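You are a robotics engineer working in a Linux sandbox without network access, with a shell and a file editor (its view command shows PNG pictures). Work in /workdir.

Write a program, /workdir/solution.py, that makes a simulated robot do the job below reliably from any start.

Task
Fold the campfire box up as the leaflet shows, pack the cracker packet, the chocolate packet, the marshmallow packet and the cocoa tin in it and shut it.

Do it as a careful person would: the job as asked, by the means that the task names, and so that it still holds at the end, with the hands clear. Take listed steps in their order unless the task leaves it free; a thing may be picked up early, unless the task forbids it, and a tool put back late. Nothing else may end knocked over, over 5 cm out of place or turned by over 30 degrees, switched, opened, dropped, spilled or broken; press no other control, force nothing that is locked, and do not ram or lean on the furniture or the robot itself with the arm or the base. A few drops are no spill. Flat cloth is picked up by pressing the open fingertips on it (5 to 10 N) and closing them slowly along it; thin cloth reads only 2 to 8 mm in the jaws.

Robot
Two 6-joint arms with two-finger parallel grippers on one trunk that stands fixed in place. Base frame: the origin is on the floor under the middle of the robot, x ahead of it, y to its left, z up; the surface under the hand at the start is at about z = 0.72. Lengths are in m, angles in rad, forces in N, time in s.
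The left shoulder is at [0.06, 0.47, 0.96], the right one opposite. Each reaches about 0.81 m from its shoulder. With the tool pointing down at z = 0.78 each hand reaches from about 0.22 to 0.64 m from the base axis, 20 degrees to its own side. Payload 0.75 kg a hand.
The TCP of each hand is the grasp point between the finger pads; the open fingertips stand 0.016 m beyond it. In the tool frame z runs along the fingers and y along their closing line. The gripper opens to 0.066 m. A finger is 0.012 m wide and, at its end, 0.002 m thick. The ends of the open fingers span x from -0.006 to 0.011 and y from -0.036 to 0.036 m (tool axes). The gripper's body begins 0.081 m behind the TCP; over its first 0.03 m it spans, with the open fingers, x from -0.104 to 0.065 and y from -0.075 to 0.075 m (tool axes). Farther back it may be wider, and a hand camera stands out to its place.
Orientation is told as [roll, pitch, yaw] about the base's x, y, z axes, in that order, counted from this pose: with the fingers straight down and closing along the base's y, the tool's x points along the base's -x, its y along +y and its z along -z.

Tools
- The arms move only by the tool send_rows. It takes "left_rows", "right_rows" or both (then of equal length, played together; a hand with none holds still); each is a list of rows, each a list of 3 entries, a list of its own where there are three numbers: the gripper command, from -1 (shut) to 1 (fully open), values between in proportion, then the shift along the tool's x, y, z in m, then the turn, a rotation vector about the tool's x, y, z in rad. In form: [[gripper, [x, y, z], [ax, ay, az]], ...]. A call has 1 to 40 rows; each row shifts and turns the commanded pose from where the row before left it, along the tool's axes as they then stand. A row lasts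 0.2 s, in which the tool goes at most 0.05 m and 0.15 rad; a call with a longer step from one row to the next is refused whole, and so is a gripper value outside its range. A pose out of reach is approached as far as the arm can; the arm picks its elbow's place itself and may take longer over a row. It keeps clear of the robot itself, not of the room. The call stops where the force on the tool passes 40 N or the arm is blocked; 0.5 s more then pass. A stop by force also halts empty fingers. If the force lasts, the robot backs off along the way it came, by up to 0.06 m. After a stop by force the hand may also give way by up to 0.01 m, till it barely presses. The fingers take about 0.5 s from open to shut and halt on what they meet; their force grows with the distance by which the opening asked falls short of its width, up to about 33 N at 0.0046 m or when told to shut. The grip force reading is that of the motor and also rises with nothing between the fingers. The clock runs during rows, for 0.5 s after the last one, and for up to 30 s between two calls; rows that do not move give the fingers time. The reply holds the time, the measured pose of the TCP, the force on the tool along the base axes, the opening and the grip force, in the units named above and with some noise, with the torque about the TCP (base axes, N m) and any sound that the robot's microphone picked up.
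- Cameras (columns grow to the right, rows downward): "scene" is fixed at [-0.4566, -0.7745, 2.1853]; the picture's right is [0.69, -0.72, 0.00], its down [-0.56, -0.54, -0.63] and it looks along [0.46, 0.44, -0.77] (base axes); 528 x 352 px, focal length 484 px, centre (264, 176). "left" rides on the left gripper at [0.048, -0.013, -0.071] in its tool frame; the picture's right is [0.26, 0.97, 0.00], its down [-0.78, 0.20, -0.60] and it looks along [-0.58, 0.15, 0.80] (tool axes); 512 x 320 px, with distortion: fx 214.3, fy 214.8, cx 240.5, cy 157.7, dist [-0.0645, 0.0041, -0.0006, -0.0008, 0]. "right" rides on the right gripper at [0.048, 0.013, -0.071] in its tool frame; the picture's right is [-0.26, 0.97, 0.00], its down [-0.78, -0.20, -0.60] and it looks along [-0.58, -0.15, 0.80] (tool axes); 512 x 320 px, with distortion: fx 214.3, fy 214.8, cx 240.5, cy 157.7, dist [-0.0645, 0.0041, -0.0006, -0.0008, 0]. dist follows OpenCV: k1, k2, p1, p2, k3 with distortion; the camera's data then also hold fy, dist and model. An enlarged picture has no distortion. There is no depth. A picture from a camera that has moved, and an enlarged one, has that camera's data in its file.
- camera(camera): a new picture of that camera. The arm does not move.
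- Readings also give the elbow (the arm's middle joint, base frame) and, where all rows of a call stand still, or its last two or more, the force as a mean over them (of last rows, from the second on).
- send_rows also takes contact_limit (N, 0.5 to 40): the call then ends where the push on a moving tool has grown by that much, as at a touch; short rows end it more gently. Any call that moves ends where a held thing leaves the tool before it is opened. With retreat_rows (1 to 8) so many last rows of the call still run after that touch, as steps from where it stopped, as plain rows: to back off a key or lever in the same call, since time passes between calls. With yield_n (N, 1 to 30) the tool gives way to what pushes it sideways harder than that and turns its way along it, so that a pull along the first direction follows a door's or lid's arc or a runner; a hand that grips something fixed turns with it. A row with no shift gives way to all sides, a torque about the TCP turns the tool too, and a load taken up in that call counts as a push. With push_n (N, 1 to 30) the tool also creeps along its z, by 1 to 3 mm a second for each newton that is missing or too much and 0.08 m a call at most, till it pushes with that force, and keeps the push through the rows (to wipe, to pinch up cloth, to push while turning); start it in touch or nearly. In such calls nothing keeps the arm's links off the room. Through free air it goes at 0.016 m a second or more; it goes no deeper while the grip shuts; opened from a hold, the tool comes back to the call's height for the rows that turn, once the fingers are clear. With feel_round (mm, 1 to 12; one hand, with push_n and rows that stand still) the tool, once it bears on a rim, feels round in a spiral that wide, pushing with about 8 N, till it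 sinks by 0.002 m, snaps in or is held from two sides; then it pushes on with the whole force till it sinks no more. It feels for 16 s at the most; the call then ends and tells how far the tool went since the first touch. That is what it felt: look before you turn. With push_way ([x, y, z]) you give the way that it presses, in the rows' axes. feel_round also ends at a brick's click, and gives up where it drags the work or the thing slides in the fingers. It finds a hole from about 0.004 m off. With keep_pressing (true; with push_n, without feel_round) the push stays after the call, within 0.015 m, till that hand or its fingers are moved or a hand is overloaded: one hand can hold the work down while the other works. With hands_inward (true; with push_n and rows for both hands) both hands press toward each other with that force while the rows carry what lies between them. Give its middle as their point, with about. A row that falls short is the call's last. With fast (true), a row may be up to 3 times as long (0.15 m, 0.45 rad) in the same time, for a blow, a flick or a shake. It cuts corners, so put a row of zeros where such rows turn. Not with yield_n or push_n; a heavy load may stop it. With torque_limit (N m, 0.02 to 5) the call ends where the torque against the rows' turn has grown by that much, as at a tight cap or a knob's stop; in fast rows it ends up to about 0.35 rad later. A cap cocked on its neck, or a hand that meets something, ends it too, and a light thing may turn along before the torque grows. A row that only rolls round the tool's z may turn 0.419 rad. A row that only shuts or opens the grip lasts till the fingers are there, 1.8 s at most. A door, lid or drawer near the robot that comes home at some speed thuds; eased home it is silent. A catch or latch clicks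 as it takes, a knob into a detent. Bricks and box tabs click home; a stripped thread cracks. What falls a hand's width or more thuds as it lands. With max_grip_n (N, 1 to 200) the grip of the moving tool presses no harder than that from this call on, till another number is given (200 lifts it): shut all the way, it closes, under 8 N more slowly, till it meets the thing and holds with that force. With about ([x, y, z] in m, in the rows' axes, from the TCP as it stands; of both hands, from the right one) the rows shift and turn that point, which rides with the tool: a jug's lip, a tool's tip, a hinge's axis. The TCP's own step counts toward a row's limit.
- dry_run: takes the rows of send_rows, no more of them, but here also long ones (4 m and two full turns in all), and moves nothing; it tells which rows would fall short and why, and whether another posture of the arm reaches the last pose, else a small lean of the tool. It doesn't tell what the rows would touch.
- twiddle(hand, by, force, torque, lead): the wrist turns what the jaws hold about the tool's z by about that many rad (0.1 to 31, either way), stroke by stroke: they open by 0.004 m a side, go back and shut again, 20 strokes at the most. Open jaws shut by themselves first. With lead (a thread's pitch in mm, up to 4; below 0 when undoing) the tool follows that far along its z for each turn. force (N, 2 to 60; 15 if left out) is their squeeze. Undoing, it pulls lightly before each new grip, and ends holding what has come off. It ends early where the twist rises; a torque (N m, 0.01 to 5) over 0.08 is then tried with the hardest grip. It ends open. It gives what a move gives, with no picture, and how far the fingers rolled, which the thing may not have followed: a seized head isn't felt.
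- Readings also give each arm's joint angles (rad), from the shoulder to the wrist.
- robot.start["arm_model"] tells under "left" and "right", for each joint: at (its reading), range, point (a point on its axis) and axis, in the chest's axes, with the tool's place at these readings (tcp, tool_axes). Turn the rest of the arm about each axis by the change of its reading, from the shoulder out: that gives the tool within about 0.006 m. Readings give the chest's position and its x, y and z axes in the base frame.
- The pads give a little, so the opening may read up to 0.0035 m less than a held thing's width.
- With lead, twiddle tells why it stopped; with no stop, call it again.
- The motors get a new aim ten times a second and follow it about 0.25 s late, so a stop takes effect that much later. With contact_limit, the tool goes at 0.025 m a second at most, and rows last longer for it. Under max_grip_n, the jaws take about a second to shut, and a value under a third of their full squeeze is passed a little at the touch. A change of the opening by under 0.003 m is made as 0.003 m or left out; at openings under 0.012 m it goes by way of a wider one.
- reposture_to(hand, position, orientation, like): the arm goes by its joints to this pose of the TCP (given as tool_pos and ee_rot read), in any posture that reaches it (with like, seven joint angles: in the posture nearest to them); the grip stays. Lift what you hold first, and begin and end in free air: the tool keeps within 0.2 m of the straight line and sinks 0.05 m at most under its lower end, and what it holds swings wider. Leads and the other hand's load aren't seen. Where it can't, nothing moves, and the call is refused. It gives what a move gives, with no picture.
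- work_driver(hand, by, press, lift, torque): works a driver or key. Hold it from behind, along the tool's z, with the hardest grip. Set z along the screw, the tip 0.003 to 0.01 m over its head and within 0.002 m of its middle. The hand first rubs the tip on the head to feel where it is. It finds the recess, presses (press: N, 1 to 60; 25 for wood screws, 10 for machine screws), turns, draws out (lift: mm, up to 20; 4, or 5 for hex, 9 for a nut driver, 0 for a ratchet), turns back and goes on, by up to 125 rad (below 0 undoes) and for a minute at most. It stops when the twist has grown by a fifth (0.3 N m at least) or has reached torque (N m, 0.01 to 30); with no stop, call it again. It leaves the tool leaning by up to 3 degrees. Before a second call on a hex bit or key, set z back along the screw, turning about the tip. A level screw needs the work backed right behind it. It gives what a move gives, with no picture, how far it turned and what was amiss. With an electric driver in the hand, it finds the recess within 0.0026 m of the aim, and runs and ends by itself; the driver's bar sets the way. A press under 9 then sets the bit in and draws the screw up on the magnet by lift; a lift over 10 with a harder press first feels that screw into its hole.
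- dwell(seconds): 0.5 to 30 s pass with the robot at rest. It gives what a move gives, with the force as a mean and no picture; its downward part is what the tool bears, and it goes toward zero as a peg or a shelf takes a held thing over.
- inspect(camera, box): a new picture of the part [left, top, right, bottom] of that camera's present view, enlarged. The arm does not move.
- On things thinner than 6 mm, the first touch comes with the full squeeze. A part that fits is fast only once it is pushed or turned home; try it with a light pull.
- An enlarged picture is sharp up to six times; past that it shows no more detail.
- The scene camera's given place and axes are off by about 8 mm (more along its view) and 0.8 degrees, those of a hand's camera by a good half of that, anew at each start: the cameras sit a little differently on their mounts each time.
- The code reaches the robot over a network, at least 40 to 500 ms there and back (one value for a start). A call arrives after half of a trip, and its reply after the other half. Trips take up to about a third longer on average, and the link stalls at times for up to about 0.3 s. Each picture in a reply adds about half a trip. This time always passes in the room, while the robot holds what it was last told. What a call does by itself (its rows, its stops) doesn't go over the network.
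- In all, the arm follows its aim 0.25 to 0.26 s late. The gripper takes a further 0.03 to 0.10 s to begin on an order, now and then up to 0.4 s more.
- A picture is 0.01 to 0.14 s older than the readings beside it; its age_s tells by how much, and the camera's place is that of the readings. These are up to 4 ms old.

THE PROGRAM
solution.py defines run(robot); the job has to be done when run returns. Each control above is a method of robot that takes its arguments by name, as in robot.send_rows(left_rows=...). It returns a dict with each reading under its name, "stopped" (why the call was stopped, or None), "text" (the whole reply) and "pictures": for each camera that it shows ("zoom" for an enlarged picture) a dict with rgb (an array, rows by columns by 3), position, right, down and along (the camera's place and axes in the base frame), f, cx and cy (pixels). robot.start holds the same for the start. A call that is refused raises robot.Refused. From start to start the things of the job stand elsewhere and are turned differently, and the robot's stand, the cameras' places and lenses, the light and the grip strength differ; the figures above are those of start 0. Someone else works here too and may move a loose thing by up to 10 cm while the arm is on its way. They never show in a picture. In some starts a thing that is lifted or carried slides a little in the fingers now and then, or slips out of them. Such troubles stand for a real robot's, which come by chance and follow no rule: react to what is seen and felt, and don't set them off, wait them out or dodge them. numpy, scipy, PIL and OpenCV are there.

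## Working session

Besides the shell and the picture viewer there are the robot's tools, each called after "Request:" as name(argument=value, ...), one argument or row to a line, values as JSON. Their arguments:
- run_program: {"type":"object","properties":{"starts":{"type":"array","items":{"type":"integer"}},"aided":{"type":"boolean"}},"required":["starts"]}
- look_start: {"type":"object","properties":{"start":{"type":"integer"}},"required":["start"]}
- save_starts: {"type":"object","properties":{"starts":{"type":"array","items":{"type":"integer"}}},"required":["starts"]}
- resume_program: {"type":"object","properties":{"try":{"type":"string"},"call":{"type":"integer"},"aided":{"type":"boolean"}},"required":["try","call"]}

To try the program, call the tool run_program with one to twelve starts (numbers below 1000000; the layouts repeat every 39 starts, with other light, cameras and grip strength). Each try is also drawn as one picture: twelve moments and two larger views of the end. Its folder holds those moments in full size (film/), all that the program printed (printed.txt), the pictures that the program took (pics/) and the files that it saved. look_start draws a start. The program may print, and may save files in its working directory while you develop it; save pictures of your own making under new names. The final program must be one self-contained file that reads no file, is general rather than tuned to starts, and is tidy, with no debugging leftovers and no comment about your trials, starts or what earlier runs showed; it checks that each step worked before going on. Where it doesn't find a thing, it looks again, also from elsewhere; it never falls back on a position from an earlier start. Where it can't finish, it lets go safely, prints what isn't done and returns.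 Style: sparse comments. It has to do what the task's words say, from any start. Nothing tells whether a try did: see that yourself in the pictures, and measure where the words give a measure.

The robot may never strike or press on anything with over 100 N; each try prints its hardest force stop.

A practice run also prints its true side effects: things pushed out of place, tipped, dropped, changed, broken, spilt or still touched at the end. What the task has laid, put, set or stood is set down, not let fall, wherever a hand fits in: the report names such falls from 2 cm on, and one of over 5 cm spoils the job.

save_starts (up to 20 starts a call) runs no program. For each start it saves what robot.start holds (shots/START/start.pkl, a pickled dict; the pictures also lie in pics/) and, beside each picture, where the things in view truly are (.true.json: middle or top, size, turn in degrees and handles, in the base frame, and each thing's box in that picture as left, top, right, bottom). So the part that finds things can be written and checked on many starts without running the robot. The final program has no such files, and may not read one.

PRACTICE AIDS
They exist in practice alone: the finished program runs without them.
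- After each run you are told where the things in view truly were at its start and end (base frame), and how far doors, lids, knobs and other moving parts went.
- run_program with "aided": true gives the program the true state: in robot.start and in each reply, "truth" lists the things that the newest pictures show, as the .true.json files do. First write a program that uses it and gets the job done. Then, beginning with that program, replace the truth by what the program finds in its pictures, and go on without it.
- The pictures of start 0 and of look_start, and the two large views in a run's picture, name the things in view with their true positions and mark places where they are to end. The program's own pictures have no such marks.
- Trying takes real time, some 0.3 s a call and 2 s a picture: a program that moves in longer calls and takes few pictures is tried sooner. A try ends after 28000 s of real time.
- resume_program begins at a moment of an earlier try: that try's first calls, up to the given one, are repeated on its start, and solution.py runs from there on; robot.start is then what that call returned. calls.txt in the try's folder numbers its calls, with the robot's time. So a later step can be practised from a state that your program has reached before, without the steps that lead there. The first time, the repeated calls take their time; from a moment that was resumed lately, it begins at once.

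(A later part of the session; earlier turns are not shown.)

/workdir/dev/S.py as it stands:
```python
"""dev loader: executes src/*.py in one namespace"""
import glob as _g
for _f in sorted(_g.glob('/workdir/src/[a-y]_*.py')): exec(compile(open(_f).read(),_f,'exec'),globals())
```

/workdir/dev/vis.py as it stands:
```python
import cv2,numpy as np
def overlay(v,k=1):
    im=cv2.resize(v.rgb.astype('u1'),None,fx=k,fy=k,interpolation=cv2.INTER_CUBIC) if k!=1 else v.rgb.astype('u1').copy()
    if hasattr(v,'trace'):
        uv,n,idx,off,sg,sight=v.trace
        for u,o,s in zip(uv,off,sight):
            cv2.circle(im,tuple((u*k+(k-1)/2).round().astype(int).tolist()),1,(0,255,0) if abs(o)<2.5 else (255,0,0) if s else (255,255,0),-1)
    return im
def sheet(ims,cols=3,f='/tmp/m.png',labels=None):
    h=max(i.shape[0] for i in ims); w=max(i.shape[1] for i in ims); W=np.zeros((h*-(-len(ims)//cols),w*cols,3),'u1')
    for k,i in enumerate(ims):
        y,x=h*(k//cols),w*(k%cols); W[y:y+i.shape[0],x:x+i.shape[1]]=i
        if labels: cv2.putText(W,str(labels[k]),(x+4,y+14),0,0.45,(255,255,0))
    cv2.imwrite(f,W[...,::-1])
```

```bash
cd /workdir; cat dev/H.py | head -120; for d in 081_start5 081_start6 081_start7 082_start3; do echo == $d; grep -n -B3 -A3 -m1 "tuck_flap" runs/$d/out.txt | cut -c1-330; done
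```

```text
"""dev harness: loads src, logs every move and every view to out.txt"""
import sys,os,pickle,inspect,time,re
HIDE=None
sys.path.insert(0,'/workdir/dev')
import S
from S import *
from vis import overlay
J=None
def truth(): return {t['name'].replace('campfire ',''):t for t in J.reply.get('truth',[])}
def angles():
    return ' '.join(sorted(f"{''.join(w[0] for w in t['name'].split()[2:])}={t['now']:.0f}" for t in J.reply.get('truth',[]) if abs(t.get('now',0))>0.5 and not (HIDE and re.search(HIDE,t['name']))))
def boxtxt():
    b=truth().get('box')
    if not b: return ''
    w=J.world['box']; e=rz(-w[2])[:2,:2]@(np.array(b['centre'][:2])-w[:2])*1000
    return 'b[%.0f %.0f %.0f%s]'%(*e,np.degrees(wrap(rad(b['yaw'])-w[2])),' t%.0f'%b['tilt'] if b['tilt'] else '')
def caller():
    fr=[f for f in inspect.stack(0)[2:] if f.function not in('go','_go','<listcomp>','<lambda>')]
    st=next((f.frame.f_locals[k] for f in fr for k in ('self','s') if isinstance(f.frame.f_locals.get(k),Stance)),None)
    return fr[0].function+(':'+fr[1].function if fr[0].function in('travel','see','measure') else ''),st
N=[0]; TR={}
def notes(): return [l[:110] for l in J.reply['text'].split('\n') if not l.startswith(('left_','right_','left joints','right joints','chest','clock','stops so'))]
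def short(c): return c if isinstance(c,str) else ('l' if c[1]<0 else 'r')+''.join(w[0] for w in c[0].split())
def install(job):
    global J
    J=job; sys.stdout=open('out.txt','w',buffering=1); os.makedirs('ov',exist_ok=True)
    go0,see0,match0=Rig.go,World.choose,World.match
    def _go(self,moves,*a,**k):
        err=None
        try: go0(self,moves,*a,**k)
        except Failed as e: err=e
        name,st=caller(); o='#%d %.0f %s'%(N[0],self.reply['clock'],name); B=rz(self.world['box'][2])
        f=lambda v,d=0:' '.join('%.*f'%(d,x) for x in v)
        for arm in moves:
            if st and st.arm is arm:
                _,out,ax=st.frame(); T=(arm.torque-np.cross(TIP*arm.pose()[1][:,2],arm.force))@ax
                o+=' %s A[%s] B[%s] o%.1f S%.0f F[%.0f %.0f %.0f] T%.2f'%(arm.name[0],f(st.finger(),1),f(st.finger(1)[:2],1),arm.opening,self.reply[arm.name+'_finger_force'],arm.force@out,arm.force@ax,arm.force[2],T)
            else:
                p=arm.pose()[0]; o+=' %s[%s] e[%s] F[%s] o%.0f'%(arm.name[0],f((p-self.world.point(0,0))@B*1000),f((p-arm.pose(arm.aim)[0])@B*1000,1),f(arm.force@B),arm.opening)
        note=[l[:110] for l in self.reply['text'].split('\n') if not l.startswith(('left_','right_','left joints','right joints','chest','clock','stops so'))]
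        print(o,angles(),boxtxt(),'ERR %s'%err if err else '',note or '')
        if err: raise err
    def _match(self,view,thing):
        r=match0(self,view,thing); k=r[2]*r[3]**2
        if k>=getattr(view,'bestk',-1): view.bestk=k; view.best=(r[2],r[3]); cv2.imwrite('ov/%03d_%s.png'%(view.no,thing.split()[0]),overlay(view)[...,::-1])
        return r
    def report(view,ok,extra=''):
        w=J.world; print('  VIEW %d %s %s n%d %.2f'%(view.no,view.hand or 'scene','ok' if ok else 'BAD',*getattr(view,'best',(0,0))),extra,'|',angles(),boxtxt())
    def _see(self,view,thing='box',*a,**k):
        view.bestk=-1; ok=see0(self,view,thing,*a,**k); t=truth().get(thing)
        if not ok and not os.path.exists('ov/%03d.pkl'%view.no):
            import copy; v=copy.copy(view); v.rgb=v.rgb.round().astype('u1'); pickle.dump((v,self,thing,TR),open('ov/%03d.pkl'%view.no,'wb'))
        report(view,ok,' '.join('%s=%.0f'%(short(c),self.angle(c)) for c in CREASES if abs(self.angle(c))>1.5) if thing=='box' else thing+(' err[%.0f %.0f %.0f]'%(*(self[thing][:2]-t['centre'][:2])*1000,np.degrees(wrap(2*(self[thing][2]-rad(t['yaw'])))/2)) if t else '')); return ok
    grip0=Rig.grip
    def _grip(self,arm,*a,**k):
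        err=None
        try: grip0(self,arm,*a,**k)
        except Failed as e: err=e
        name,st=caller()
        print('#%d grip'%N[0],('A[%.1f %.1f] B[%.1f %.1f] '%(*st.finger()[:2],*st.finger(1)[:2]) if st else '')+'o%.1f S%.0f Fz%.0f'%(arm.opening,self.reply[arm.name+'_finger_force'],arm.force[2]),angles(),boxtxt(),'ERR %s'%err if err else '',notes() or '')
        if err: raise err
    Rig.grip=_grip
    init0=View.__init__
    def _init(self,*a,**k): init0(self,*a,**k); self.no=N[0]
    Rig.go,World.choose,World.match,View.__init__=_go,_see,_match,_init
class Counted:
    def __init__(s,robot): s.r=robot; s.start=robot.start; s.Refused=robot.Refused
    def __getattr__(s,n):
        f=getattr(s.r,n)
        def g(**k):
            N[0]+=1; r=f(**k); TR.update({t['name']:t for t in r.get('truth',[])}); return r
        return g
def checkpoint(name):
    d={k:v for k,v in J.__dict__.items() if k not in('robot','reply')}
    pickle.dump((N[0],d),open('ck_%s.pkl'%name,'wb')); print('CHECKPOINT',name,N[0])
def start(robot,ck=None):
    job=Job.__new__(Job)
    if ck:
        N[0],d=pickle.load(open('/workdir/runs/'+ck,'rb')); job.__dict__.update(d); job.robot=Counted(robot); job.reply=robot.start; job.__dict__.setdefault('out',set()); job.__dict__.setdefault('gain',{c:np.ones(3) for c in (None,*HANDS)})
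    else: job.__init__(Counted(robot))
    install(job); return job
def guard(f):
    import traceback
    try: f()
    except Exception: traceback.print_exc(file=sys.stdout)
== 081_start5
997-  VIEW 979 right ok n54 0.98 front=90 top=90 inner=89 back=90 lid=67 flap=57 ls=90 lfe=85 lbe=90 lw=102 rs=88 rfe=85 rbe=88 rw=96 | bw=90 fw=89 iw=90 l=66 lbe=90 lf=55 rbe=90 rlw=95 rs=89 wt=90 b[2 -2 -0]
998-#980 1896 trace l A[-43.6 74.3 -44.1] B[3.6 28.5] o65.7 S0 F[-3 6 -5] T-0.14 bw=90 fw=89 iw=90 l=63 lbe=90 lf=55 llw=91 rbe=90 rlw=95 wt=90 b[2 -2 -0]  
999-#981 1897 trace l A[-43.6 74.5 -44.2] B[3.7 28.5] o66.0 S0 F[-3 6 -4] T-0.11 bw=90 fw=89 iw=90 l=63 lbe=90 lf=55 llw=91 rbe=90 rlw=95 wt=90 b[2 -2 -0]  
1000:#982 1899 tuck_flap r[2 -98 126] e[1.9 0.7 1.9] F[-5 -5 2] o0 bw=90 fw=89 iw=90 l=62 lbe=90 lf=55 llw=91 rbe=90 rlw=95 wt=90 b[2 -2 -0]  
1001-#983 1900 trace r[3 -88 108] e[3.3 -1.1 2.6] F[-5 -5 2] o0 l A[-42.9 75.5 -43.8] B[4.6 30.0] o65.7 S0 F[1 0 -4] T-0.04 bw=89 fw=89 iw=90 l=63 lbe=90 lf=65 rbe=90 rfe=90 rlw=95 wt=90 b[2 -2 -0]  
1002-#984 1901 trace r[3 -85 99] e[4.8 -1.8 4.0] F[2 -1 3] o0 l A[-46.3 75.6 -44.4] B[0.8 29.4] o66.0 S0 F[5 -4 4] T-0.09 bw=88 fw=89 iw=90 l=66 lbe=90 lf=74 rbe=90 rfe=90 rlw=95 wt=90 b[2 -2 -0]  
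1003-#985 1902 trace r[1 -79 89] e[4.7 -1.3 3.6] F[-5 -7 3] o0 l A[-46.8 73.7 -44.3] B[0.4 27.6] o66.0 S0 F[2 1 6] T0.06 bw=89 fw=89 iw=90 l=68 lbe=90 lf=90 rbe=90 rfe=90 rlw=95 wt=90 b[2 -2 -0]  
== 081_start6
1103-  VIEW 1087 right ok n59 0.98 front=90 top=90 inner=89 back=90 lid=66 flap=54 ls=90 lfe=87 lbe=90 lw=96 rs=90 rfe=86 rbe=90 rw=94 | bw=90 fw=89 iw=90 l=65 lbe=90 lf=54 llw=93 rbe=91 rlw=95 wt=89 b[10 -2 -1]
1104-#1088 2344 trace l A[-45.3 72.7 -44.3] B[1.8 26.7] o65.8 S0 F[6 -5 3] T-0.04 bw=90 fw=89 iw=90 l=66 lbe=90 lf=54 llw=93 rbe=91 rlw=95 wt=89 b[10 -2 -1]  
1105-#1089 2345 trace l A[-45.8 72.7 -44.1] B[1.4 26.9] o65.8 S0 F[2 1 -0] T-0.21 bw=90 fw=89 iw=90 l=66 lbe=90 lf=54 llw=93 rbe=91 rlw=95 wt=89 b[10 -3 -1]  
1106:#1090 2347 tuck_flap r[0 -99 127] e[0.4 0.1 0.6] F[-5 -5 0] o0 bw=90 fw=89 iw=90 l=66 lbe=90 lf=54 llw=93 rbe=91 rlw=95 wt=89 b[10 -3 -1]  
1107-#1091 2349 trace r[0 -88 107] e[0.0 0.0 0.2] F[-5 -4 2] o0 l A[-46.5 73.5 -43.9] B[0.8 27.8] o65.8 S0 F[2 -0 -3] T-0.13 bw=90 fw=89 iw=90 l=66 lbe=90 lf=54 rbe=91 rfe=90 rlw=95 wt=89 b[10 -3 -1]  
1108-#1092 2350 trace r[0 -84 98] e[0.5 0.4 0.4] F[-4 -5 4] o0 l A[-48.1 74.2 -44.1] B[-0.6 28.2] o66.1 S0 F[-1 7 -4] T-0.07 bw=90 fw=89 iw=90 l=67 lbe=90 lf=70 lfe=90 rbe=91 rfe=90 wt=89 b[10 -3 -1]  
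1109-#1093 2351 trace r[0 -79 90] e[0.5 1.0 0.7] F[-6 -6 4] o0 l A[-47.6 73.5 -44.3] B[-0.3 27.4] o66.1 S0 F[1 1 3] T0.25 bw=89 fw=89 iw=90 l=70 lbe=90 lf=86 lfe=90 rbe=91 rfe=90 wt=89 b[10 -3 -1]  
== 081_start7
1311-  VIEW 1293 right ok n63 0.98 front=90 top=90 inner=89 back=90 lid=67 flap=56 ls=90 lfe=90 lbe=86 lw=93 rs=90 rfe=86 rbe=91 rw=93 | bw=90 fw=89 iw=89 l=66 lbe=90 lf=56 llw=93 rbe=93 rlw=96 wt=90 b[-4 -2 -0]
1312-#1294 2548 trace l A[-46.5 71.5 -43.8] B[1.0 26.0] o65.8 S0 F[5 -4 5] T-0.12 bw=90 fw=89 iw=89 l=67 lbe=90 lf=56 llw=93 rbe=93 rlw=96 wt=90 b[-3 -3 -0]  
1313-#1295 2549 trace l A[-46.6 71.4 -43.7] B[1.1 25.8] o66.0 S0 F[-2 2 -4] T-0.05 bw=90 fw=89 iw=89 l=68 lbe=90 lf=56 llw=93 rbe=93 rlw=96 wt=90 b[-3 -3 -0]  
1314:#1296 2551 tuck_flap r[2 -102 128] e[1.6 -2.6 3.6] F[-5 -5 0] o0 bw=90 fw=89 iw=89 l=67 lbe=90 lf=56 llw=93 rbe=93 rlw=96 wt=90 b[-3 -3 -0]  
1315-#1297 2553 trace r[1 -89 109] e[1.3 -2.1 3.1] F[-5 -5 2] o0 l A[-46.5 72.0 -43.7] B[1.1 26.6] o65.8 S0 F[2 -1 -0] T-0.08 bw=90 fw=89 iw=89 l=67 lbe=90 lf=56 rbe=93 rfe=90 rlw=96 wt=90 b[-3 -3 -0]  
1316-#1298 2554 trace r[1 -84 98] e[1.9 -1.9 3.5] F[-6 -6 4] o0 l A[-48.3 72.5 -43.8] B[-0.7 26.8] o66.0 S1 F[-4 6 -5] T0.11 bw=88 fw=89 iw=89 l=70 lbe=90 lf=64 lfe=90 rbe=93 rfe=90 wt=90 b[-3 -3 -0]  
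1317-#1299 2555 trace r[1 -79 90] e[2.6 -1.7 3.6] F[-5 -7 2] o0 l A[-46.9 72.6 -43.9] B[0.7 26.8] o66.0 S0 F[-0 2 -3] T0.00 bw=86 fw=89 iw=89 l=75 lbe=89 lf=78 lfe=90 rbe=90 rfe=90 wt=90 b[-3 -3 -0]  
== 082_start3
1324-  VIEW 1298 left ok n62 1.00 front=90 top=90 inner=89 back=90 lid=67 flap=47 ls=91 lfe=90 lbe=92 lw=96 rs=90 rfe=90 rbe=90 rw=90 | bw=90 fw=89 iw=90 l=66 lbe=91 lf=43 llw=95 rbe=90 rlw=94 wt=90 b[-5 0 -0]
1325-#1299 2331 trace r A[-45.7 73.8 -44.2] B[1.7 27.8] o66.0 S0 F[4 7 4] T0.01 bw=90 fw=89 iw=90 l=64 lbe=91 lf=43 llw=95 rbe=90 rlw=94 wt=90 b[-6 -2 -0]  
1326-#1300 2332 trace r A[-46.3 73.9 -44.2] B[1.0 27.9] o66.0 S0 F[5 6 4] T-0.01 bw=90 fw=89 iw=90 l=64 lbe=91 lf=43 llw=95 rbe=90 rlw=94 wt=90 b[-7 -2 -0]  
1327:#1301 2334 tuck_flap l[-1 -100 129] e[-1.2 -2.3 -1.1] F[7 -5 -0] o0 bw=90 fw=89 iw=90 l=64 lbe=91 lf=43 llw=95 rbe=90 rlw=94 wt=90 b[-7 -2 -0]  
1328-#1302 2335 trace l[-2 -92 109] e[-2.1 -3.3 -0.9] F[6 -5 3] o0 r A[-46.5 73.9 -44.1] B[0.9 27.9] o66.0 S0 F[-1 -1 -4] T-0.09 bw=90 fw=89 iw=90 l=65 lbe=91 lf=52 lfe=90 llw=95 rbe=90 wt=90 b[-7 -2 -0]  
1329-#1303 2336 trace l[-2 -87 99] e[-3.5 -3.7 -1.3] F[5 -7 3] o0 r A[-47.0 74.1 -44.5] B[0.1 27.9] o66.0 S0 F[-2 -5 -3] T0.21 bw=87 fw=89 iw=90 l=70 lbe=91 lf=65 lfe=90 rbe=89 rfe=90 wt=90 b[-7 -2 -0]  
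1330-#1304 2337 trace l[-2 -80 90] e[-4.8 -3.0 -1.2] F[4 -7 4] o0 r A[-46.2 73.2 -44.6] B[0.9 26.9] o66.0 S0 F[-0 -3 2] T0.14 bw=85 fw=89 iw=90 l=73 lbe=89 lf=81 lfe=90 rbe=89 rfe=90 wt=90 b[-6 -2 -0]  
```

```bash
cd /workdir; F='s/ e\[[^]]*\]//g; s/ T[-0-9.]+//; s/ (lbe|rbe|ls|rs|lfe|rfe|fw|iw|wt|front|top|inner|lw|rw|lf|llw|rlw)=[-0-9]+//g'; sed -n '/CHECKPOINT.*fill/,$p' runs/082_start1/out.txt | sed -E "$F" | cut -c1-150 | head -48; echo; sed -n '/CHECKPOINT.*fill/,$p' runs/081_start5/out.txt | sed -E "$F" | cut -c1-150 | head -42
```

```text
CHECKPOINT fill 1057
NOTE real 19:00:59 clock 2022
  VIEW 1058 scene ok n258 0.98 back=4 lid=-5 flap=55 | b[3 3 0]
#1059 2029 travel:steady r A[-4.4 64.8 -38.1] B[-4.4 64.8] o0.0 S26 F[4 6 4] b[3 3 0]  
  VIEW 1060 right ok n73 1.00 lid=-2 flap=58 | b[3 1 0]
#1061 2030 trace r A[-3.5 60.0 -37.9] B[-3.5 60.0] o0.0 S26 F[4 4 4] b[3 1 0]  
#1062 2031 trace r A[-2.9 56.7 -38.0] B[-2.9 56.7] o0.0 S26 F[-0 -2 2] b[3 1 0]  
#1063 2033 steady r A[-5.0 53.5 -38.4] B[-5.0 53.5] o0.0 S26 F[4 2 21] b[3 2 0]  
#1064 2037 travel:raise_lid l A[231.7 62.8 -31.8] B[260.8 44.7] o34.3 S0 F[1 2 3] b[3 2 0]  
  VIEW 1065 left ok n45 1.00 lid=-2 flap=57 | b[3 2 0]
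#1066 2039 raise_lid l A[212.8 31.7 -31.7] B[242.0 13.7] o34.3 S0 F[2 -4 4] b[3 2 0]  
#1067 grip A[225.7 23.3] B[227.6 22.1] o2.3 S14 Fz3 b[3 2 0]  
#1068 2049 raise_lid l A[164.2 157.9 6.2] B[166.5 158.1] o2.3 S13 F[-6 9 -0] l=10 b[3 2 0]  
#1069 2051 raise_lid l A[152.7 187.0 1.2] B[202.6 188.0] o49.9 S0 F[1 -0 -5] l=4 b[3 2 0]  
#1070 2056 travel:lay_lid l A[265.4 37.8 -43.9] B[265.4 37.8] o0.0 S25 F[-0 -5 3] l=4 b[3 2 0]  
#1071 2059 trace l A[198.5 9.4 -43.8] B[198.5 9.4] o0.0 S24 F[2 -4 5] l=4 b[3 2 0]  
#1072 2060 trace l A[191.6 27.1 -43.9] B[191.6 27.1] o0.0 S25 F[-1 5 -6] l=4 b[3 2 0]  
#1073 2061 trace l A[181.4 57.6 -43.8] B[181.4 57.6] o0.0 S25 F[-0 6 -5] l=6 b[3 2 0]  
#1074 2063 trace l A[162.3 90.7 -44.0] B[162.3 90.7] o0.0 S24 F[0 0 -5] l=9 b[3 2 0]  
#1075 2065 trace l A[138.3 119.7 -43.9] B[138.3 119.7] o0.0 S24 F[0 0 -5] l=12 b[3 2 0]  
#1076 2067 trace l A[103.9 147.1 -43.6] B[103.9 147.1] o0.0 S25 F[1 1 -5] l=15 b[3 2 0]  
#1077 2068 trace l A[64.6 168.7 -43.6] B[64.6 168.7] o0.0 S24 F[1 -2 -5] l=17 b[3 2 0]  
#1078 2070 trace l A[48.1 151.2 -49.9] B[70.5 124.7] o34.7 S0 F[-0 2 3] l=17 b[3 2 0]  
#1079 2072 trace l A[38.4 121.0 -50.2] B[80.6 70.4] o65.9 S0 F[1 1 3] bw=65 l=15 b[3 2 0]  
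#1080 2073 trace l A[31.8 93.1 -50.0] B[74.2 42.6] o65.9 S0 F[4 -5 4] bw=66 l=14 b[3 2 0]  
#1081 2074 trace l A[55.8 55.1 -50.0] B[55.8 55.1] o0.0 S26 F[1 1 2] bw=57 l=12 b[3 2 0]  
#1082 2076 trace l A[58.7 17.6 -50.0] B[58.7 17.6] o0.0 S26 F[4 -5 5] bw=52 l=12 b[3 2 0]  
#1083 2077 trace l A[38.8 19.6 -50.7] B[38.8 19.6] o0.0 S26 F[4 -4 4] bw=58 l=12 b[3 2 0]  
#1084 2078 trace l A[35.3 27.8 -50.8] B[35.3 27.8] o0.0 S26 F[-2 6 -6] bw=60 l=12 b[3 2 0]  
#1085 2079 trace l A[30.0 33.6 -50.8] B[30.0 33.6] o0.0 S26 F[1 -1 -6] bw=62 l=13 b[3 2 0]  
#1086 2080 trace l A[22.4 39.3 -50.8] B[22.4 39.3] o0.0 S26 F[1 -1 -6] bw=65 l=14 b[3 2 0]  
#1087 2081 trace l A[15.6 41.5 -50.5] B[15.6 41.5] o0.0 S26 F[4 -2 -0] bw=72 l=8 b[3 2 0]  
#1088 2082 trace l A[2.9 48.0 -50.5] B[2.9 48.0] o0.0 S25 F[5 -2 -2] bw=89 l=7 b[3 2 0]  
#1089 2083 trace l A[3.5 46.8 -44.4] B[3.5 46.8] o0.0 S25 F[2 0 -5] bw=89 l=7 b[3 2 0]  
#1090 2084 trace l A[-0.1 54.6 -43.0] B[15.1 40.5] o20.7 S0 F[10 -2 -7] bw=91 l=6 b[5 2 -1 t2]  
#1091 2085 trace l A[-11.4 79.9 -43.4] B[19.2 51.0] o42.1 S0 F[18 -3 -3] bw=91 l=6 b[14 -1 -2 t10]  
#1092 2086 trace l A[-26.1 103.6 -44.1] B[20.2 58.8] o64.4 S0 F[25 -6 5] bw=91 l=6 b[19 -5 -3 t19]  
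#1093 2088 trace l A[-19.6 87.0 -43.8] B[26.9 42.5] o64.4 S0 F[25 -5 12] bw=91 l=6 b[23 -6 -5 t13]  
#1094 2088 trace l A[-17.5 78.0 -43.4] B[29.3 33.8] o64.4 S0 F[26 -5 10] bw=91 l=6 b[24 -7 -5 t9]  
#1095 2089 trace l A[-16.4 73.0 -43.3] B[30.1 29.2] o64.0 S0 F[25 -5 9] bw=91 l=6 b[24 -8 -5 t8]  
#1096 2091 trace r[1 -82 56] F[4 3 -2] o0 bw=63 l=6 b[5 -93 10]  
#1097 2091 trace r[-2 -84 55] F[4 4 -5] o0 bw=63 l=6 b[5 -93 10]  
#1098 2092 trace r[2 -91 62] F[7 6 -5] o0 bw=63 l=6 b[5 -93 10]  
#1099 2094 trace r[-0 -118 71] F[7 4 -5] o0 bw=63 l=7 b[5 -93 10]  
#1100 2095 lay_lid r[2 -158 82] F[6 4 -6] o40 bw=63 l=7 b[5 -93 10]  
#1101 2096 trace l A[-45.1 74.4 -43.9] B[2.4 28.7] o65.9 S0 F[4 -5 3] bw=61 l=7 b[5 -93 10]  
#1102 2097 trace l A[-44.6 72.9 -44.1] B[2.7 27.0] o65.9 S0 F[-0 2 1] bw=60 l=7 b[5 -93 10]  
#1103 2098 trace l A[-45.0 72.2 -44.1] B[2.3 26.4] o65.9 S0 F[-2 4 -1] bw=60 l=7 b[5 -93 10]  

CHECKPOINT fill 940
NOTE real 17:33:46 clock 1829
  VIEW 941 scene ok n224 1.00 flap=54 | b[-0 2 -0]
#942 1836 travel:steady r A[-3.4 69.8 -38.1] B[-3.4 69.8] o0.0 S21 F[3 3 3] b[-0 2 -0]  
  VIEW 943 right ok n53 0.98 flap=56 | b[1 -2 -1]
#944 1837 trace r A[-2.7 63.0 -38.1] B[-2.7 63.0] o0.0 S21 F[3 4 3] b[1 -2 -1]  
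#945 1838 trace r A[-4.1 59.6 -38.0] B[-4.1 59.6] o0.0 S20 F[-1 -0 2] b[1 -2 -1]  
#946 1840 steady r A[-6.0 54.3 -38.1] B[-6.0 54.3] o0.0 S20 F[-0 -3 14] b[1 -2 -1]  
#947 1844 travel:raise_lid l A[234.5 63.2 -34.7] B[262.9 43.5] o34.5 S0 F[0 1 3] b[1 -2 -1]  
  VIEW 948 left ok n52 0.98 flap=56 | b[-2 2 -0]
#949 1846 raise_lid l A[214.8 33.7 -34.4] B[243.3 14.2] o34.5 S0 F[1 -4 3] b[-2 2 -0]  
#950 grip A[227.5 23.8] B[229.3 22.6] o2.1 S14 Fz3 b[-2 2 -0]  
#951 1856 raise_lid l A[186.2 135.1 -4.7] B[188.3 134.9] o2.1 S14 F[-4 6 -3] l=4 b[-2 2 1]  
#952 1857 raise_lid l A[183.0 162.5 -10.7] B[231.9 153.3] o49.8 S0 F[-0 -0 -4] l=-2 b[-2 2 1]  
#953 1862 travel:lay_lid l A[257.8 42.3 -44.1] B[257.8 42.3] o0.0 S26 F[-0 -2 2] l=-2 b[-2 2 1]  
#954 1864 trace l A[200.7 8.7 -44.1] B[200.7 8.7] o0.0 S26 F[1 -4 4] l=-1 b[-2 2 1]  
#955 1865 trace l A[194.0 27.6 -44.0] B[194.0 27.6] o0.0 S25 F[1 5 -6] b[-2 2 1]  
#956 1867 trace l A[181.9 58.9 -43.9] B[181.9 58.9] o0.0 S26 F[-0 6 -6] l=3 b[-2 2 1]  
#957 1869 trace l A[160.8 91.7 -44.1] B[160.8 91.7] o0.0 S26 F[2 -0 -6] l=6 b[-2 2 1]  
#958 1870 trace l A[137.3 119.2 -44.0] B[137.3 119.2] o0.0 S26 F[1 -2 -6] l=8 b[-2 2 1]  
#959 1872 trace l A[103.2 146.5 -44.1] B[103.2 146.5] o0.0 S26 F[1 -0 -5] l=11 b[-2 2 1]  
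#960 1874 trace l A[63.2 171.1 -44.2] B[63.2 171.1] o0.0 S26 F[2 -4 -2] l=11 b[-2 2 1]  
#961 1876 trace l A[37.9 153.4 -44.2] B[55.7 136.1] o24.9 S0 F[5 -6 3] l=10 b[-2 2 1]  
#962 1877 trace l A[17.2 130.8 -44.3] B[52.9 96.0] o49.8 S0 F[3 -3 4] bw=79 l=9 b[-2 2 1]  
#963 1879 trace l A[3.4 107.6 -43.9] B[50.7 62.0] o65.7 S0 F[5 -5 2] bw=86 l=8 b[-2 2 1]  
#964 1880 trace l A[-11.5 107.9 -44.1] B[35.7 62.2] o65.7 S0 F[7 -5 4] bw=90 l=15 b[-2 2 -0]  
#965 1881 trace l A[-22.5 104.3 -44.0] B[24.8 58.6] o65.7 S0 F[7 -5 4] bw=90 l=26 b[-2 2 -0]  
#966 1882 trace l A[-31.2 100.3 -44.1] B[16.0 54.6] o65.7 S0 F[7 -3 4] bw=90 l=36 b[-2 2 1]  
#967 1883 trace l A[-40.1 94.9 -44.1] B[7.1 49.2] o65.7 S0 F[6 -4 4] bw=90 l=45 b[-2 2 1]  
#968 1884 trace l A[-44.2 90.4 -44.3] B[3.1 44.3] o66.0 S1 F[8 -5 5] bw=90 l=51 b[-2 2 1]  
#969 1885 trace l A[-43.9 81.6 -44.4] B[3.3 35.4] o66.0 S1 F[4 -2 6] bw=90 l=58 b[-2 2 1]  
#970 1886 trace l A[-43.7 78.8 -44.6] B[3.3 32.5] o66.0 S1 F[2 1 5] bw=90 l=60 b[-2 2 1]  
#971 1887 trace r[1 -85 56] F[5 4 -6] o0 bw=90 l=62 b[-2 1 1]  
#972 1888 trace r[1 -84 59] F[6 4 -5] o0 bw=90 l=62 b[-2 1 1]  
#973 1889 trace r[-1 -89 64] F[6 4 -6] o0 bw=90 l=62 b[-2 1 1]  
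#974 1891 trace r[0 -118 70] F[6 4 -5] o0 bw=90 l=62 b[-2 1 1]  
#975 1892 lay_lid r[4 -158 85] F[6 4 -6] o40 bw=90 l=62 b[-2 1 1]  
#976 1893 trace l A[-45.5 76.6 -44.2] B[1.8 30.6] o66.0 S1 F[5 -7 4] bw=90 l=63 b[-1 -0 -0]  
#977 1894 trace l A[-45.6 75.9 -44.5] B[1.5 29.7] o66.0 S0 F[2 -2 6] bw=90 l=64 b[-1 -0 -0]  
#978 1895 trace l A[-45.0 73.8 -44.8] B[1.9 27.3] o66.0 S0 F[-2 2 4] bw=90 l=66 b[-1 -0 -0]  
  VIEW 979 right ok n54 0.98 back=90 lid=67 flap=57 | bw=90 l=66 b[2 -2 -0]
#980 1896 trace l A[-43.6 74.3 -44.1] B[3.6 28.5] o65.7 S0 F[-3 6 -5] bw=90 l=63 b[2 -2 -0]  
```

```bash
cd /workdir; F='s/ e\[[^]]*\]//g; s/ T[-0-9.]+//; s/ (ls|rs|lfe|rfe|fw|iw|wt|front|top|inner|lw|rw|lf)=[-0-9]+//g'; sed -n '/CHECKPOINT.*fill/,$p' runs/081_start3/out.txt | sed -E "$F" | cut -c1-150 | sed -n '12,40p'; echo; sed -n '/CHECKPOINT.*fill/,$p' runs/082_start3/out.txt | sed -E "$F" | cut -c1-150 | sed -n '18,46p'; for d in runs/082_*; do sed -n '/CHECKPOINT.*fill/,$p' $d/out.txt | sed -E "$F" | grep -m1 -A1 -E "trace . A\[-?[0-9]\.[0-9] 4[0-9]\.[0-9] -(49|50|51)" | cut -c1-120|head -1; done
```

```text
#1169 grip A[226.3 21.9] B[228.1 20.5] o2.3 S11 Fz3 llw=92 rlw=94 b[2 -1 -0]  
#1170 2301 raise_lid r A[183.9 132.5 -7.2] B[186.2 132.2] o2.3 S12 F[-3 -6 -2] l=23 rlw=94 b[1 1 -0]  
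#1171 2303 raise_lid r A[184.5 158.0 -13.5] B[233.6 146.3] o50.4 S0 F[-0 -1 -5] l=10 rlw=94 b[1 1 -0]  
#1172 2307 travel:lay_lid r A[253.8 34.6 -44.6] B[253.8 34.6] o0.0 S20 F[-1 4 3] l=10 rlw=94 b[1 1 -0]  
#1174 2309 travel:lay_lid r A[255.0 39.1 -44.2] B[255.0 39.1] o0.0 S20 F[-1 4 4] l=10 llw=92 b[1 1 -0]  
#1175 2312 trace r A[198.9 9.9 -44.1] B[198.9 9.9] o0.0 S20 F[2 5 5] l=12 llw=92 rlw=94 b[1 1 -0]  
#1176 2313 trace r A[192.2 26.1 -43.9] B[192.2 26.1] o0.0 S20 F[-0 -4 -6] l=15 llw=92 rlw=94 b[1 1 -0]  
#1177 2314 trace r A[181.5 56.8 -43.8] B[181.5 56.8] o0.0 S21 F[-1 -6 -6] l=20 llw=92 rlw=94 b[1 1 -0]  
#1178 2316 trace r A[162.5 91.6 -43.9] B[162.5 91.6] o0.0 S20 F[0 -0 -6] l=26 llw=92 rlw=94 b[1 1 -0]  
#1179 2318 trace r A[138.4 119.7 -43.7] B[138.4 119.7] o0.0 S20 F[1 1 -6] l=33 llw=92 rlw=94 b[1 1 -0]  
#1180 2319 trace r A[103.7 146.2 -43.9] B[103.7 146.2] o0.0 S21 F[1 -0 -6] l=44 llw=92 rlw=94 b[1 1 -0]  
#1181 2321 trace r A[64.7 170.4 -43.7] B[64.7 170.4] o0.0 S20 F[1 -0 -4] l=60 llw=92 rlw=94 b[1 1 -0]  
#1182 2323 trace r A[35.6 152.8 -43.8] B[53.5 135.7] o24.8 S0 F[4 5 3] l=72 llw=92 rlw=94 b[1 1 -0]  
#1183 2324 trace r A[18.5 130.2 -43.8] B[54.5 95.7] o49.9 S0 F[6 4 3] bw=24 l=82 llw=92 rlw=94 b[1 1 -0]  
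#1184 2326 trace r A[12.5 111.5 -44.0] B[59.5 66.1] o65.3 S0 F[11 5 6] bw=29 l=83 lbe=113 llw=93 rlw=94 b[1 1 -0]  
#1185 2327 trace r A[-9.0 110.2 -44.4] B[37.8 64.4] o65.5 S0 F[7 0 5] bw=41 l=82 lbe=133 llw=107 rlw=103 b[1 1 -0]  
#1186 2328 trace r A[-26.9 105.2 -44.4] B[20.1 59.2] o65.8 S0 F[7 3 4] bw=48 l=85 lbe=139 llw=118 rlw=114 b[2 1 -0]  
#1187 2329 trace r A[-33.2 100.4 -44.2] B[14.0 54.5] o65.8 S0 F[10 4 9] bw=50 l=97 llw=119 rlw=115 b[2 1 -0]  
#1188 2330 trace r A[-38.8 98.3 -44.5] B[7.9 52.4] o65.5 S0 F[16 9 17] bw=54 l=106 lbe=158 llw=131 b[2 1 -0]  
#1189 2331 trace r A[-41.9 98.7 -45.3] B[3.7 52.7] o64.9 S0 F[21 14 28] bw=55 l=105 lbe=158 llw=131 b[-2 -3 -0]  
#1190 2332 trace r A[-42.9 95.1 -45.0] B[3.7 48.4] o66.0 S0 F[-3 -4 -3] bw=34 l=100 lbe=154 llw=109 rlw=103 b[-3 -24 -0] ERR stopped in row 2 (right h
NOTE trouble shut Stopped('stopped in row 2 (right hand): the force on the tool passed its limit at 40 N (the readings are from after the stop); the c
#1191 grip o66.0 S0 Fz-3 bw=34 l=100 lbe=154 llw=109 rlw=103 b[-3 -24 -0]  
#1192 2334 withdraw r[-9 91 127] F[-7 -5 -4] o66 l=75 llw=92 rlw=94 b[-3 -24 -0]  
#1193 grip o9.9 S0 Fz-1 l=75 llw=92 rlw=94 b[-3 -24 -0]  
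#1194 2337 withdraw l[-17 -102 115] F[-7 5 -5] o10 bw=33 l=75 llw=92 rlw=94 b[-3 -24 -0]  
#1195 2338 travel:park r[-10 91 147] F[-1 -1 -4] o66 bw=32 l=74 llw=92 rlw=94 b[-3 -24 -0]  
#1197 2343 travel:park r[93 586 210] F[-7 2 -1] o66 bw=23 lbe=90 rbe=94 b[-3 -24 -0]  
#1198 2347 travel:park l[-125 -529 222] F[-3 -0 -4] o10  b[-3 -24 -0]  

#1267 2295 trace r A[182.2 59.5 -43.9] B[182.2 59.5] o0.0 S20 F[-1 -7 -6] l=12 llw=95 rlw=94 b[-6 1 -1]  
#1268 2297 trace r A[163.1 90.8 -43.9] B[163.1 90.8] o0.0 S19 F[0 1 -6] l=17 llw=95 rlw=94 b[-6 1 -1]  
#1269 2298 trace r A[136.5 119.8 -44.0] B[136.5 119.8] o0.0 S20 F[1 0 -5] l=26 llw=95 rlw=94 b[-6 1 -1]  
#1270 2300 trace r A[102.9 147.4 -43.8] B[102.9 147.4] o0.0 S20 F[1 -0 -5] l=28 llw=95 rlw=94 b[-6 1 -1]  
#1271 2302 trace r A[65.3 167.0 -43.7] B[65.3 167.0] o0.0 S20 F[1 0 -5] l=30 llw=95 rlw=94 b[-6 1 -1]  
#1272 2303 trace r A[47.9 151.7 -49.9] B[70.5 124.9] o35.0 S0 F[0 -1 3] l=31 llw=95 rlw=94 b[-6 1 -1]  
#1273 2305 trace r A[38.0 121.2 -50.1] B[80.2 70.7] o65.8 S0 F[0 -2 3] bw=56 l=29 llw=95 rlw=94 b[-6 1 -1]  
#1274 2306 trace r A[33.0 94.2 -50.1] B[75.2 43.7] o65.8 S0 F[5 4 4] bw=58 l=28 lbe=90 llw=95 rbe=87 b[-6 1 -1]  
#1275 2308 trace r A[56.6 55.3 -49.9] B[56.6 55.3] o0.0 S22 F[2 5 5] bw=49 l=23 lbe=90 llw=95 rbe=86 b[-6 1 -1]  
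#1276 2310 trace r A[58.0 16.5 -49.9] B[58.0 16.5] o0.0 S22 F[3 4 4] bw=45 l=22 lbe=90 llw=95 rbe=86 b[-6 1 -1]  
#1277 2310 trace r A[38.2 19.3 -50.8] B[38.2 19.3] o0.0 S22 F[3 5 4] bw=50 l=24 lbe=90 llw=95 rbe=86 b[-6 1 -1]  
#1278 2311 trace r A[37.3 26.1 -50.7] B[37.3 26.1] o0.0 S21 F[-1 -6 -7] bw=51 l=24 lbe=90 llw=95 rbe=87 b[-6 1 -1]  
#1279 2312 trace r A[30.1 34.8 -50.8] B[30.1 34.8] o0.0 S21 F[1 -0 -5] bw=55 l=24 lbe=90 llw=95 rbe=87 b[-6 1 -1]  
#1280 2313 trace r A[23.8 38.2 -50.5] B[23.8 38.2] o0.0 S21 F[3 2 -6] bw=61 l=20 lbe=90 llw=95 rbe=87 b[-6 1 -1]  
#1281 2314 trace r A[13.9 42.2 -50.1] B[13.9 42.2] o0.0 S21 F[3 1 -2] bw=74 l=14 lbe=90 llw=95 rbe=88 b[-6 1 -1]  
#1282 2315 trace r A[4.2 46.3 -50.2] B[4.2 46.3] o0.0 S20 F[3 1 -1] bw=88 l=14 lbe=90 llw=95 rbe=89 b[-6 1 -1]  
#1283 2316 trace r A[2.1 49.6 -44.3] B[2.1 49.6] o0.0 S21 F[3 -1 0] bw=90 l=14 lbe=90 llw=95 rbe=90 b[-6 1 -1]  
#1284 2317 trace r A[-3.8 63.7 -43.9] B[11.6 48.9] o21.4 S0 F[6 -1 -5] bw=91 l=24 lbe=91 llw=95 rbe=90 b[-7 1 -0]  
#1285 2318 trace r A[-29.2 83.8 -44.1] B[2.3 53.2] o43.9 S0 F[4 -1 -4] bw=91 l=43 lbe=94 llw=95 rbe=92 b[-7 0 -0]  
#1286 2319 trace r A[-46.4 95.4 -44.4] B[0.7 49.2] o66.0 S0 F[3 -1 -4] bw=91 l=47 lbe=93 rbe=92 b[-7 0 -0]  
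#1287 2320 trace r A[-45.9 92.4 -44.6] B[1.1 46.0] o66.0 S1 F[0 1 6] bw=91 l=49 lbe=93 rbe=92 b[-7 0 -0]  
#1288 2321 trace r A[-44.5 83.1 -44.8] B[2.4 36.7] o66.0 S0 F[-1 -0 5] bw=90 l=56 lbe=91 rbe=90 b[-7 0 -0]  
#1289 2322 trace r A[-43.8 78.7 -44.9] B[2.9 32.1] o66.0 S0 F[-1 -0 5] bw=90 l=59 lbe=91 rbe=90 b[-7 0 -0]  
#1290 2323 trace l[-4 -85 55] F[-7 6 -4] o0 bw=90 l=59 lbe=91 rbe=90 b[-7 0 -0]  
#1291 2324 trace l[-0 -85 58] F[-6 5 -5] o0 bw=90 l=60 lbe=91 rbe=90 b[-7 0 -0]  
#1292 2325 trace l[1 -91 63] F[-6 5 -6] o0 bw=90 l=60 lbe=91 rbe=90 b[-7 0 -0]  
#1293 2326 trace l[1 -116 70] F[-6 6 -5] o0 bw=90 l=60 lbe=91 rbe=90 b[-7 0 -0]  
#1294 2328 lay_lid l[-2 -159 84] F[-7 5 -6] o40 bw=90 l=60 lbe=91 llw=95 rbe=90 rlw=94 b[-7 0 -0]  
#1295 2328 trace r A[-44.6 75.6 -44.0] B[2.9 29.8] o66.0 S0 F[5 6 4] bw=90 l=62 lbe=91 llw=95 rbe=90 rlw=94 b[-7 -1 -0]  
#1088 2082 trace l A[2.9 48.0 -50.5] B[2.9 48.0] o0.0 S25 F[5 -2 -2] bw=89 l=7 lbe=90 rbe=90 rlw=94 b[3 2 0]  
#1749 3324 trace l A[4.8 46.6 -50.2] B[4.8 46.6] o0.0 S24 F[6 -5 4] bw=87 l=1 lbe=89 rbe=89 rlw=93 b[11 1 0]  
#1408 2733 trace l A[3.5 47.0 -50.2] B[3.5 47.0] o0.0 S26 F[5 -4 2] bw=89 l=12 lbe=90 rbe=90 rlw=94 b[9 -2 1]  
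#1314 2595 trace l A[5.5 45.7 -50.2] B[5.5 45.7] o0.0 S21 F[4 -3 -0] bw=87 l=1 lbe=89 rbe=90 rlw=96 b[7 4 1]  
#1195 2511 trace l A[5.2 46.0 -50.1] B[5.2 46.0] o0.0 S20 F[6 -5 4] bw=87 l=13 lbe=89 rbe=89 rlw=97 b[4 0 1]  
#1041 2086 trace l A[3.9 47.9 -50.0] B[3.9 47.9] o0.0 S25 F[7 -5 4] bw=89 l=8 lbe=90 rbe=90 rlw=95 b[9 5 1]  
#1157 2171 trace l A[6.4 45.2 -50.2] B[6.4 45.2] o0.0 S20 F[4 -3 -2] bw=85 l=1 lbe=89 rbe=90 rlw=96 b[8 4 1]  
#1109 2184 trace l A[5.6 45.0 -50.2] B[5.6 45.0] o0.0 S23 F[7 -4 4] bw=87 l=4 lbe=89 rbe=89 rlw=93 b[-1 -1 1]  
#1247 2675 trace r A[6.6 45.5 -50.1] B[6.6 45.5] o0.0 S21 F[7 5 5] bw=86 l=1 lbe=89 llw=93 rbe=89 b[-9 7 -1]  
#1282 2315 trace r A[4.2 46.3 -50.2] B[4.2 46.3] o0.0 S20 F[3 1 -1] bw=88 l=14 lbe=90 llw=95 rbe=89 b[-6 1 -1]  
#1166 2250 trace r A[5.7 44.1 -50.1] B[5.7 44.1] o0.0 S19 F[6 5 4] bw=87 l=1 lbe=89 llw=95 rbe=89 b[-6 -5 0]  
#1075 2026 trace l A[4.8 47.8 -50.4] B[4.8 47.8] o0.0 S26 F[7 -5 4] bw=90 l=1 lbe=90 rbe=90 rlw=95 b[0 4 -0]  
```

```bash
cd /workdir; grep -h "NOTE vacant front " runs/082_*/out.txt | awk '{printf "%s/%s/%s  ", $4,$5,$6} END {print ""}'; python dev/passes.py 082 | sed -n '/start12/,/start14/p' | cut -c1-170
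```

```text
296/157/102  331/179/123  326/139/147  326/139/147  328/328/0  329/0/298  329/0/298  323/323/0  309/309/0  317/317/0  318/318/0  298/274/3  309/222/74  296/296/0  298/249/31  296/296/0  297/297/0  296/296/0  296/296/0  326/236/82  298/220/62  298/247/27  298/233/39  298/173/87  
082_start12
   78 l -3.3/21/0.46 -2.6/18/0.29 -2.3/19/-0.91 | heel -11.3 > -13.3 | rs 0 > 43 > 21 
   100 l -0.0/20/-0.50 | heel -14.1 > -14.3 | rs 21 > 66 > 33 
   131 l 0.1/22/-0.85 | heel -16.9 > -16.7 | rs 33 > 54 > 33  grip:other
   153 l -0.1/20/-0.43 | heel -16.1 > -14.9 | rs 33 > 47 > 34  grip:other
   178 l 0.0/18/-0.47 | heel -15.6 > -16.1 | rs 33 > 95 > 50  grip:held
   221 r 0.0/23/-0.53 0.0/21/-0.62 | heel -27.8 > -27.1 | rs 50 > 136 > 74 
   250 r -3.7/23/0.51 -2.8/21/0.47 -2.6/19/-0.52 | heel -12.4 > -14.3 | ls 0 > 43 > 21 
   270 r -0.3/24/-0.72 -0.3/20/-0.55 | heel -16.6 > -16.3 | ls 21 > 71 > 36 
   297 r -0.4/23/-0.57 -0.4/20/-0.84 | heel -20.9 > -20.3 | ls 36 > 93 > 44 
   349 r -0.3/23/-0.71 -0.3/19/-0.89 | heel -23.1 > -22.8 | ls 35 > 137 > 74 
   378 r -0.4/27/-0.94 -0.4/22/-0.66 | heel -50.1 > -48.9 | ls 74 > 78 > 74  grip:held
   405 r -0.5/24/-0.89 | heel -50.0 > -49.6 | ls 74 > 137 > 77  grip:held
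   439 r -0.5/24/-0.55 | heel -51.9 > -51.5 | ls 77 > 139 > 80  grip:held
   473 r -0.4/28/-0.77 -0.4/24/-0.74 | heel -54.8 > -53.6 | ls 80 > 148 > 91 
   501 r 0.3/29/-1.28 0.3/23/-0.58 | heel -42.3 > -40.8 | rs 73 > 141 > 81  flatten:held
   529 r 0.2/25/-0.58 0.2/22/-0.76 | heel -51.2 > -50.0 | rs 81 > 138 > 81  grip:held
   605 r -3.2/24/0.79 -2.5/21/0.45 -2.0/21/-0.90 | heel -6.6 > -8.8 | wt 0 > 14 > 0 
   625 r -0.3/21/-0.55 | heel -11.3 > -11.0 | wt 0 > 14 > 0 
   731 l -3.7/16/0.50 -3.2/17/0.42 -2.5/17/0.12 -2.0/21/-0.83 | heel -21.7 > -21.6 | lf 0 > 53 > 27 
   754 l -0.3/22/-0.66 | heel -22.3 > -21.7 | lf 27 > 104 > 56 
   783 l -3.5/25/0.75 -2.7/22/0.51 -2.3/20/-0.74 | heel -18.9 > -21.6 | llw 0 > 51 > 26 
   805 l -0.1/19/-0.73 | heel -26.5 > -23.6 | llw 26 > 146 > 76 
   834 l -0.3/23/-0.51 | heel -46.4 > -46.2 | llw 76 > 140 > 80 
   855 l -0.4/21/-0.62 | heel -46.2 > -45.7 | llw 80 > 125 > 78 
   874 l -0.4/22/-0.59 | heel -49.0 > -49.1 | llw 78 > 123 > 82 
   893 l -0.2/24/-1.01 | heel -47.4 > -47.3 | llw 82 > 126 > 82 
   912 l -0.5/22/-0.46 | heel -46.5 > -46.2 | llw 82 > 153 > 92 
   938 l -3.4/20/0.67 -2.8/18/0.33 -2.4/22/-0.02 -1.4/22/-1.12 | heel -19.1 > -20.8 | lf 56 > 56 > 56 
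   955 l -3.2/20/0.62 -2.9/18/0.28 -2.1/20/-1.03 | heel -19.1 > -21.8 | rlw 0 > 31 > 14 
   975 l 0.5/18/-0.81 | heel -20.9 > -20.5 | rlw 14 > 7 > 7 
   1011 l 0.1/19/-0.23 | heel -20.0 > -19.6 | rlw 7 > 7 > 7 
   1046 l 0.5/18/-0.65 | heel -19.3 > -20.0 | rlw 7 > 47 > 28 
   1066 l 0.2/20/-0.55 | heel -23.8 > -23.8 | rlw 28 > 13 > 10 
   1102 l 0.4/21/-0.49 | heel -25.3 > -26.2 | rlw 10 > 10 > 10 
   1133 l 0.4/18/-0.25 | heel -22.8 > -22.5 | rlw 10 > 10 > 10 
   1169 l 0.4/18/-0.26 | heel -21.1 > -20.7 | rlw 10 > 10 > 10 
   1204 l 0.1/19/-0.59 | heel -20.2 > -19.5 | rlw 10 > 10 > 10 
   1239 l 0.2/18/-0.44 | heel -19.9 > -18.2 | rlw 10 > 10 > 10 
   1272 l 0.1/20/-0.22 | heel -22.0 > -21.0 | rlw 10 > 10 > 10 
   1305 l 0.4/18/-0.65 | heel -19.8 > -20.6 | rlw 10 > 63 > 30 
   1323 l 0.4/17/-0.61 | heel -25.2 > -26.9 | rlw 30 > 15 > 12 
   1363 l 0.3/18/-0.37 | heel -22.9 > -22.9 | rlw 12 > 11 > 11 
   1399 l 0.2/16/-0.29 | heel -22.0 > -21.5 | rlw 11 > 11 > 10  grip:other
   1419 l 0.2/17/-0.42 | heel -19.8 > -20.2 | rlw 10 > 51 > 21 
   1465 l 0.0/18/-0.69 | heel -20.4 > -19.6 | rlw 21 > 64 > 33 
   1494 l 0.1/19/-0.80 | heel -26.7 > -26.9 | rlw 33 > 75 > 39  move:held
   1525 l 0.2/18/-0.64 | heel -25.5 > -28.4 | rlw 39 > 91 > 49  grip:held
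   1548 l -0.1/21/-0.82 | heel -30.2 > -32.0 | rlw 49 > 156 > 93 
082_start14
```

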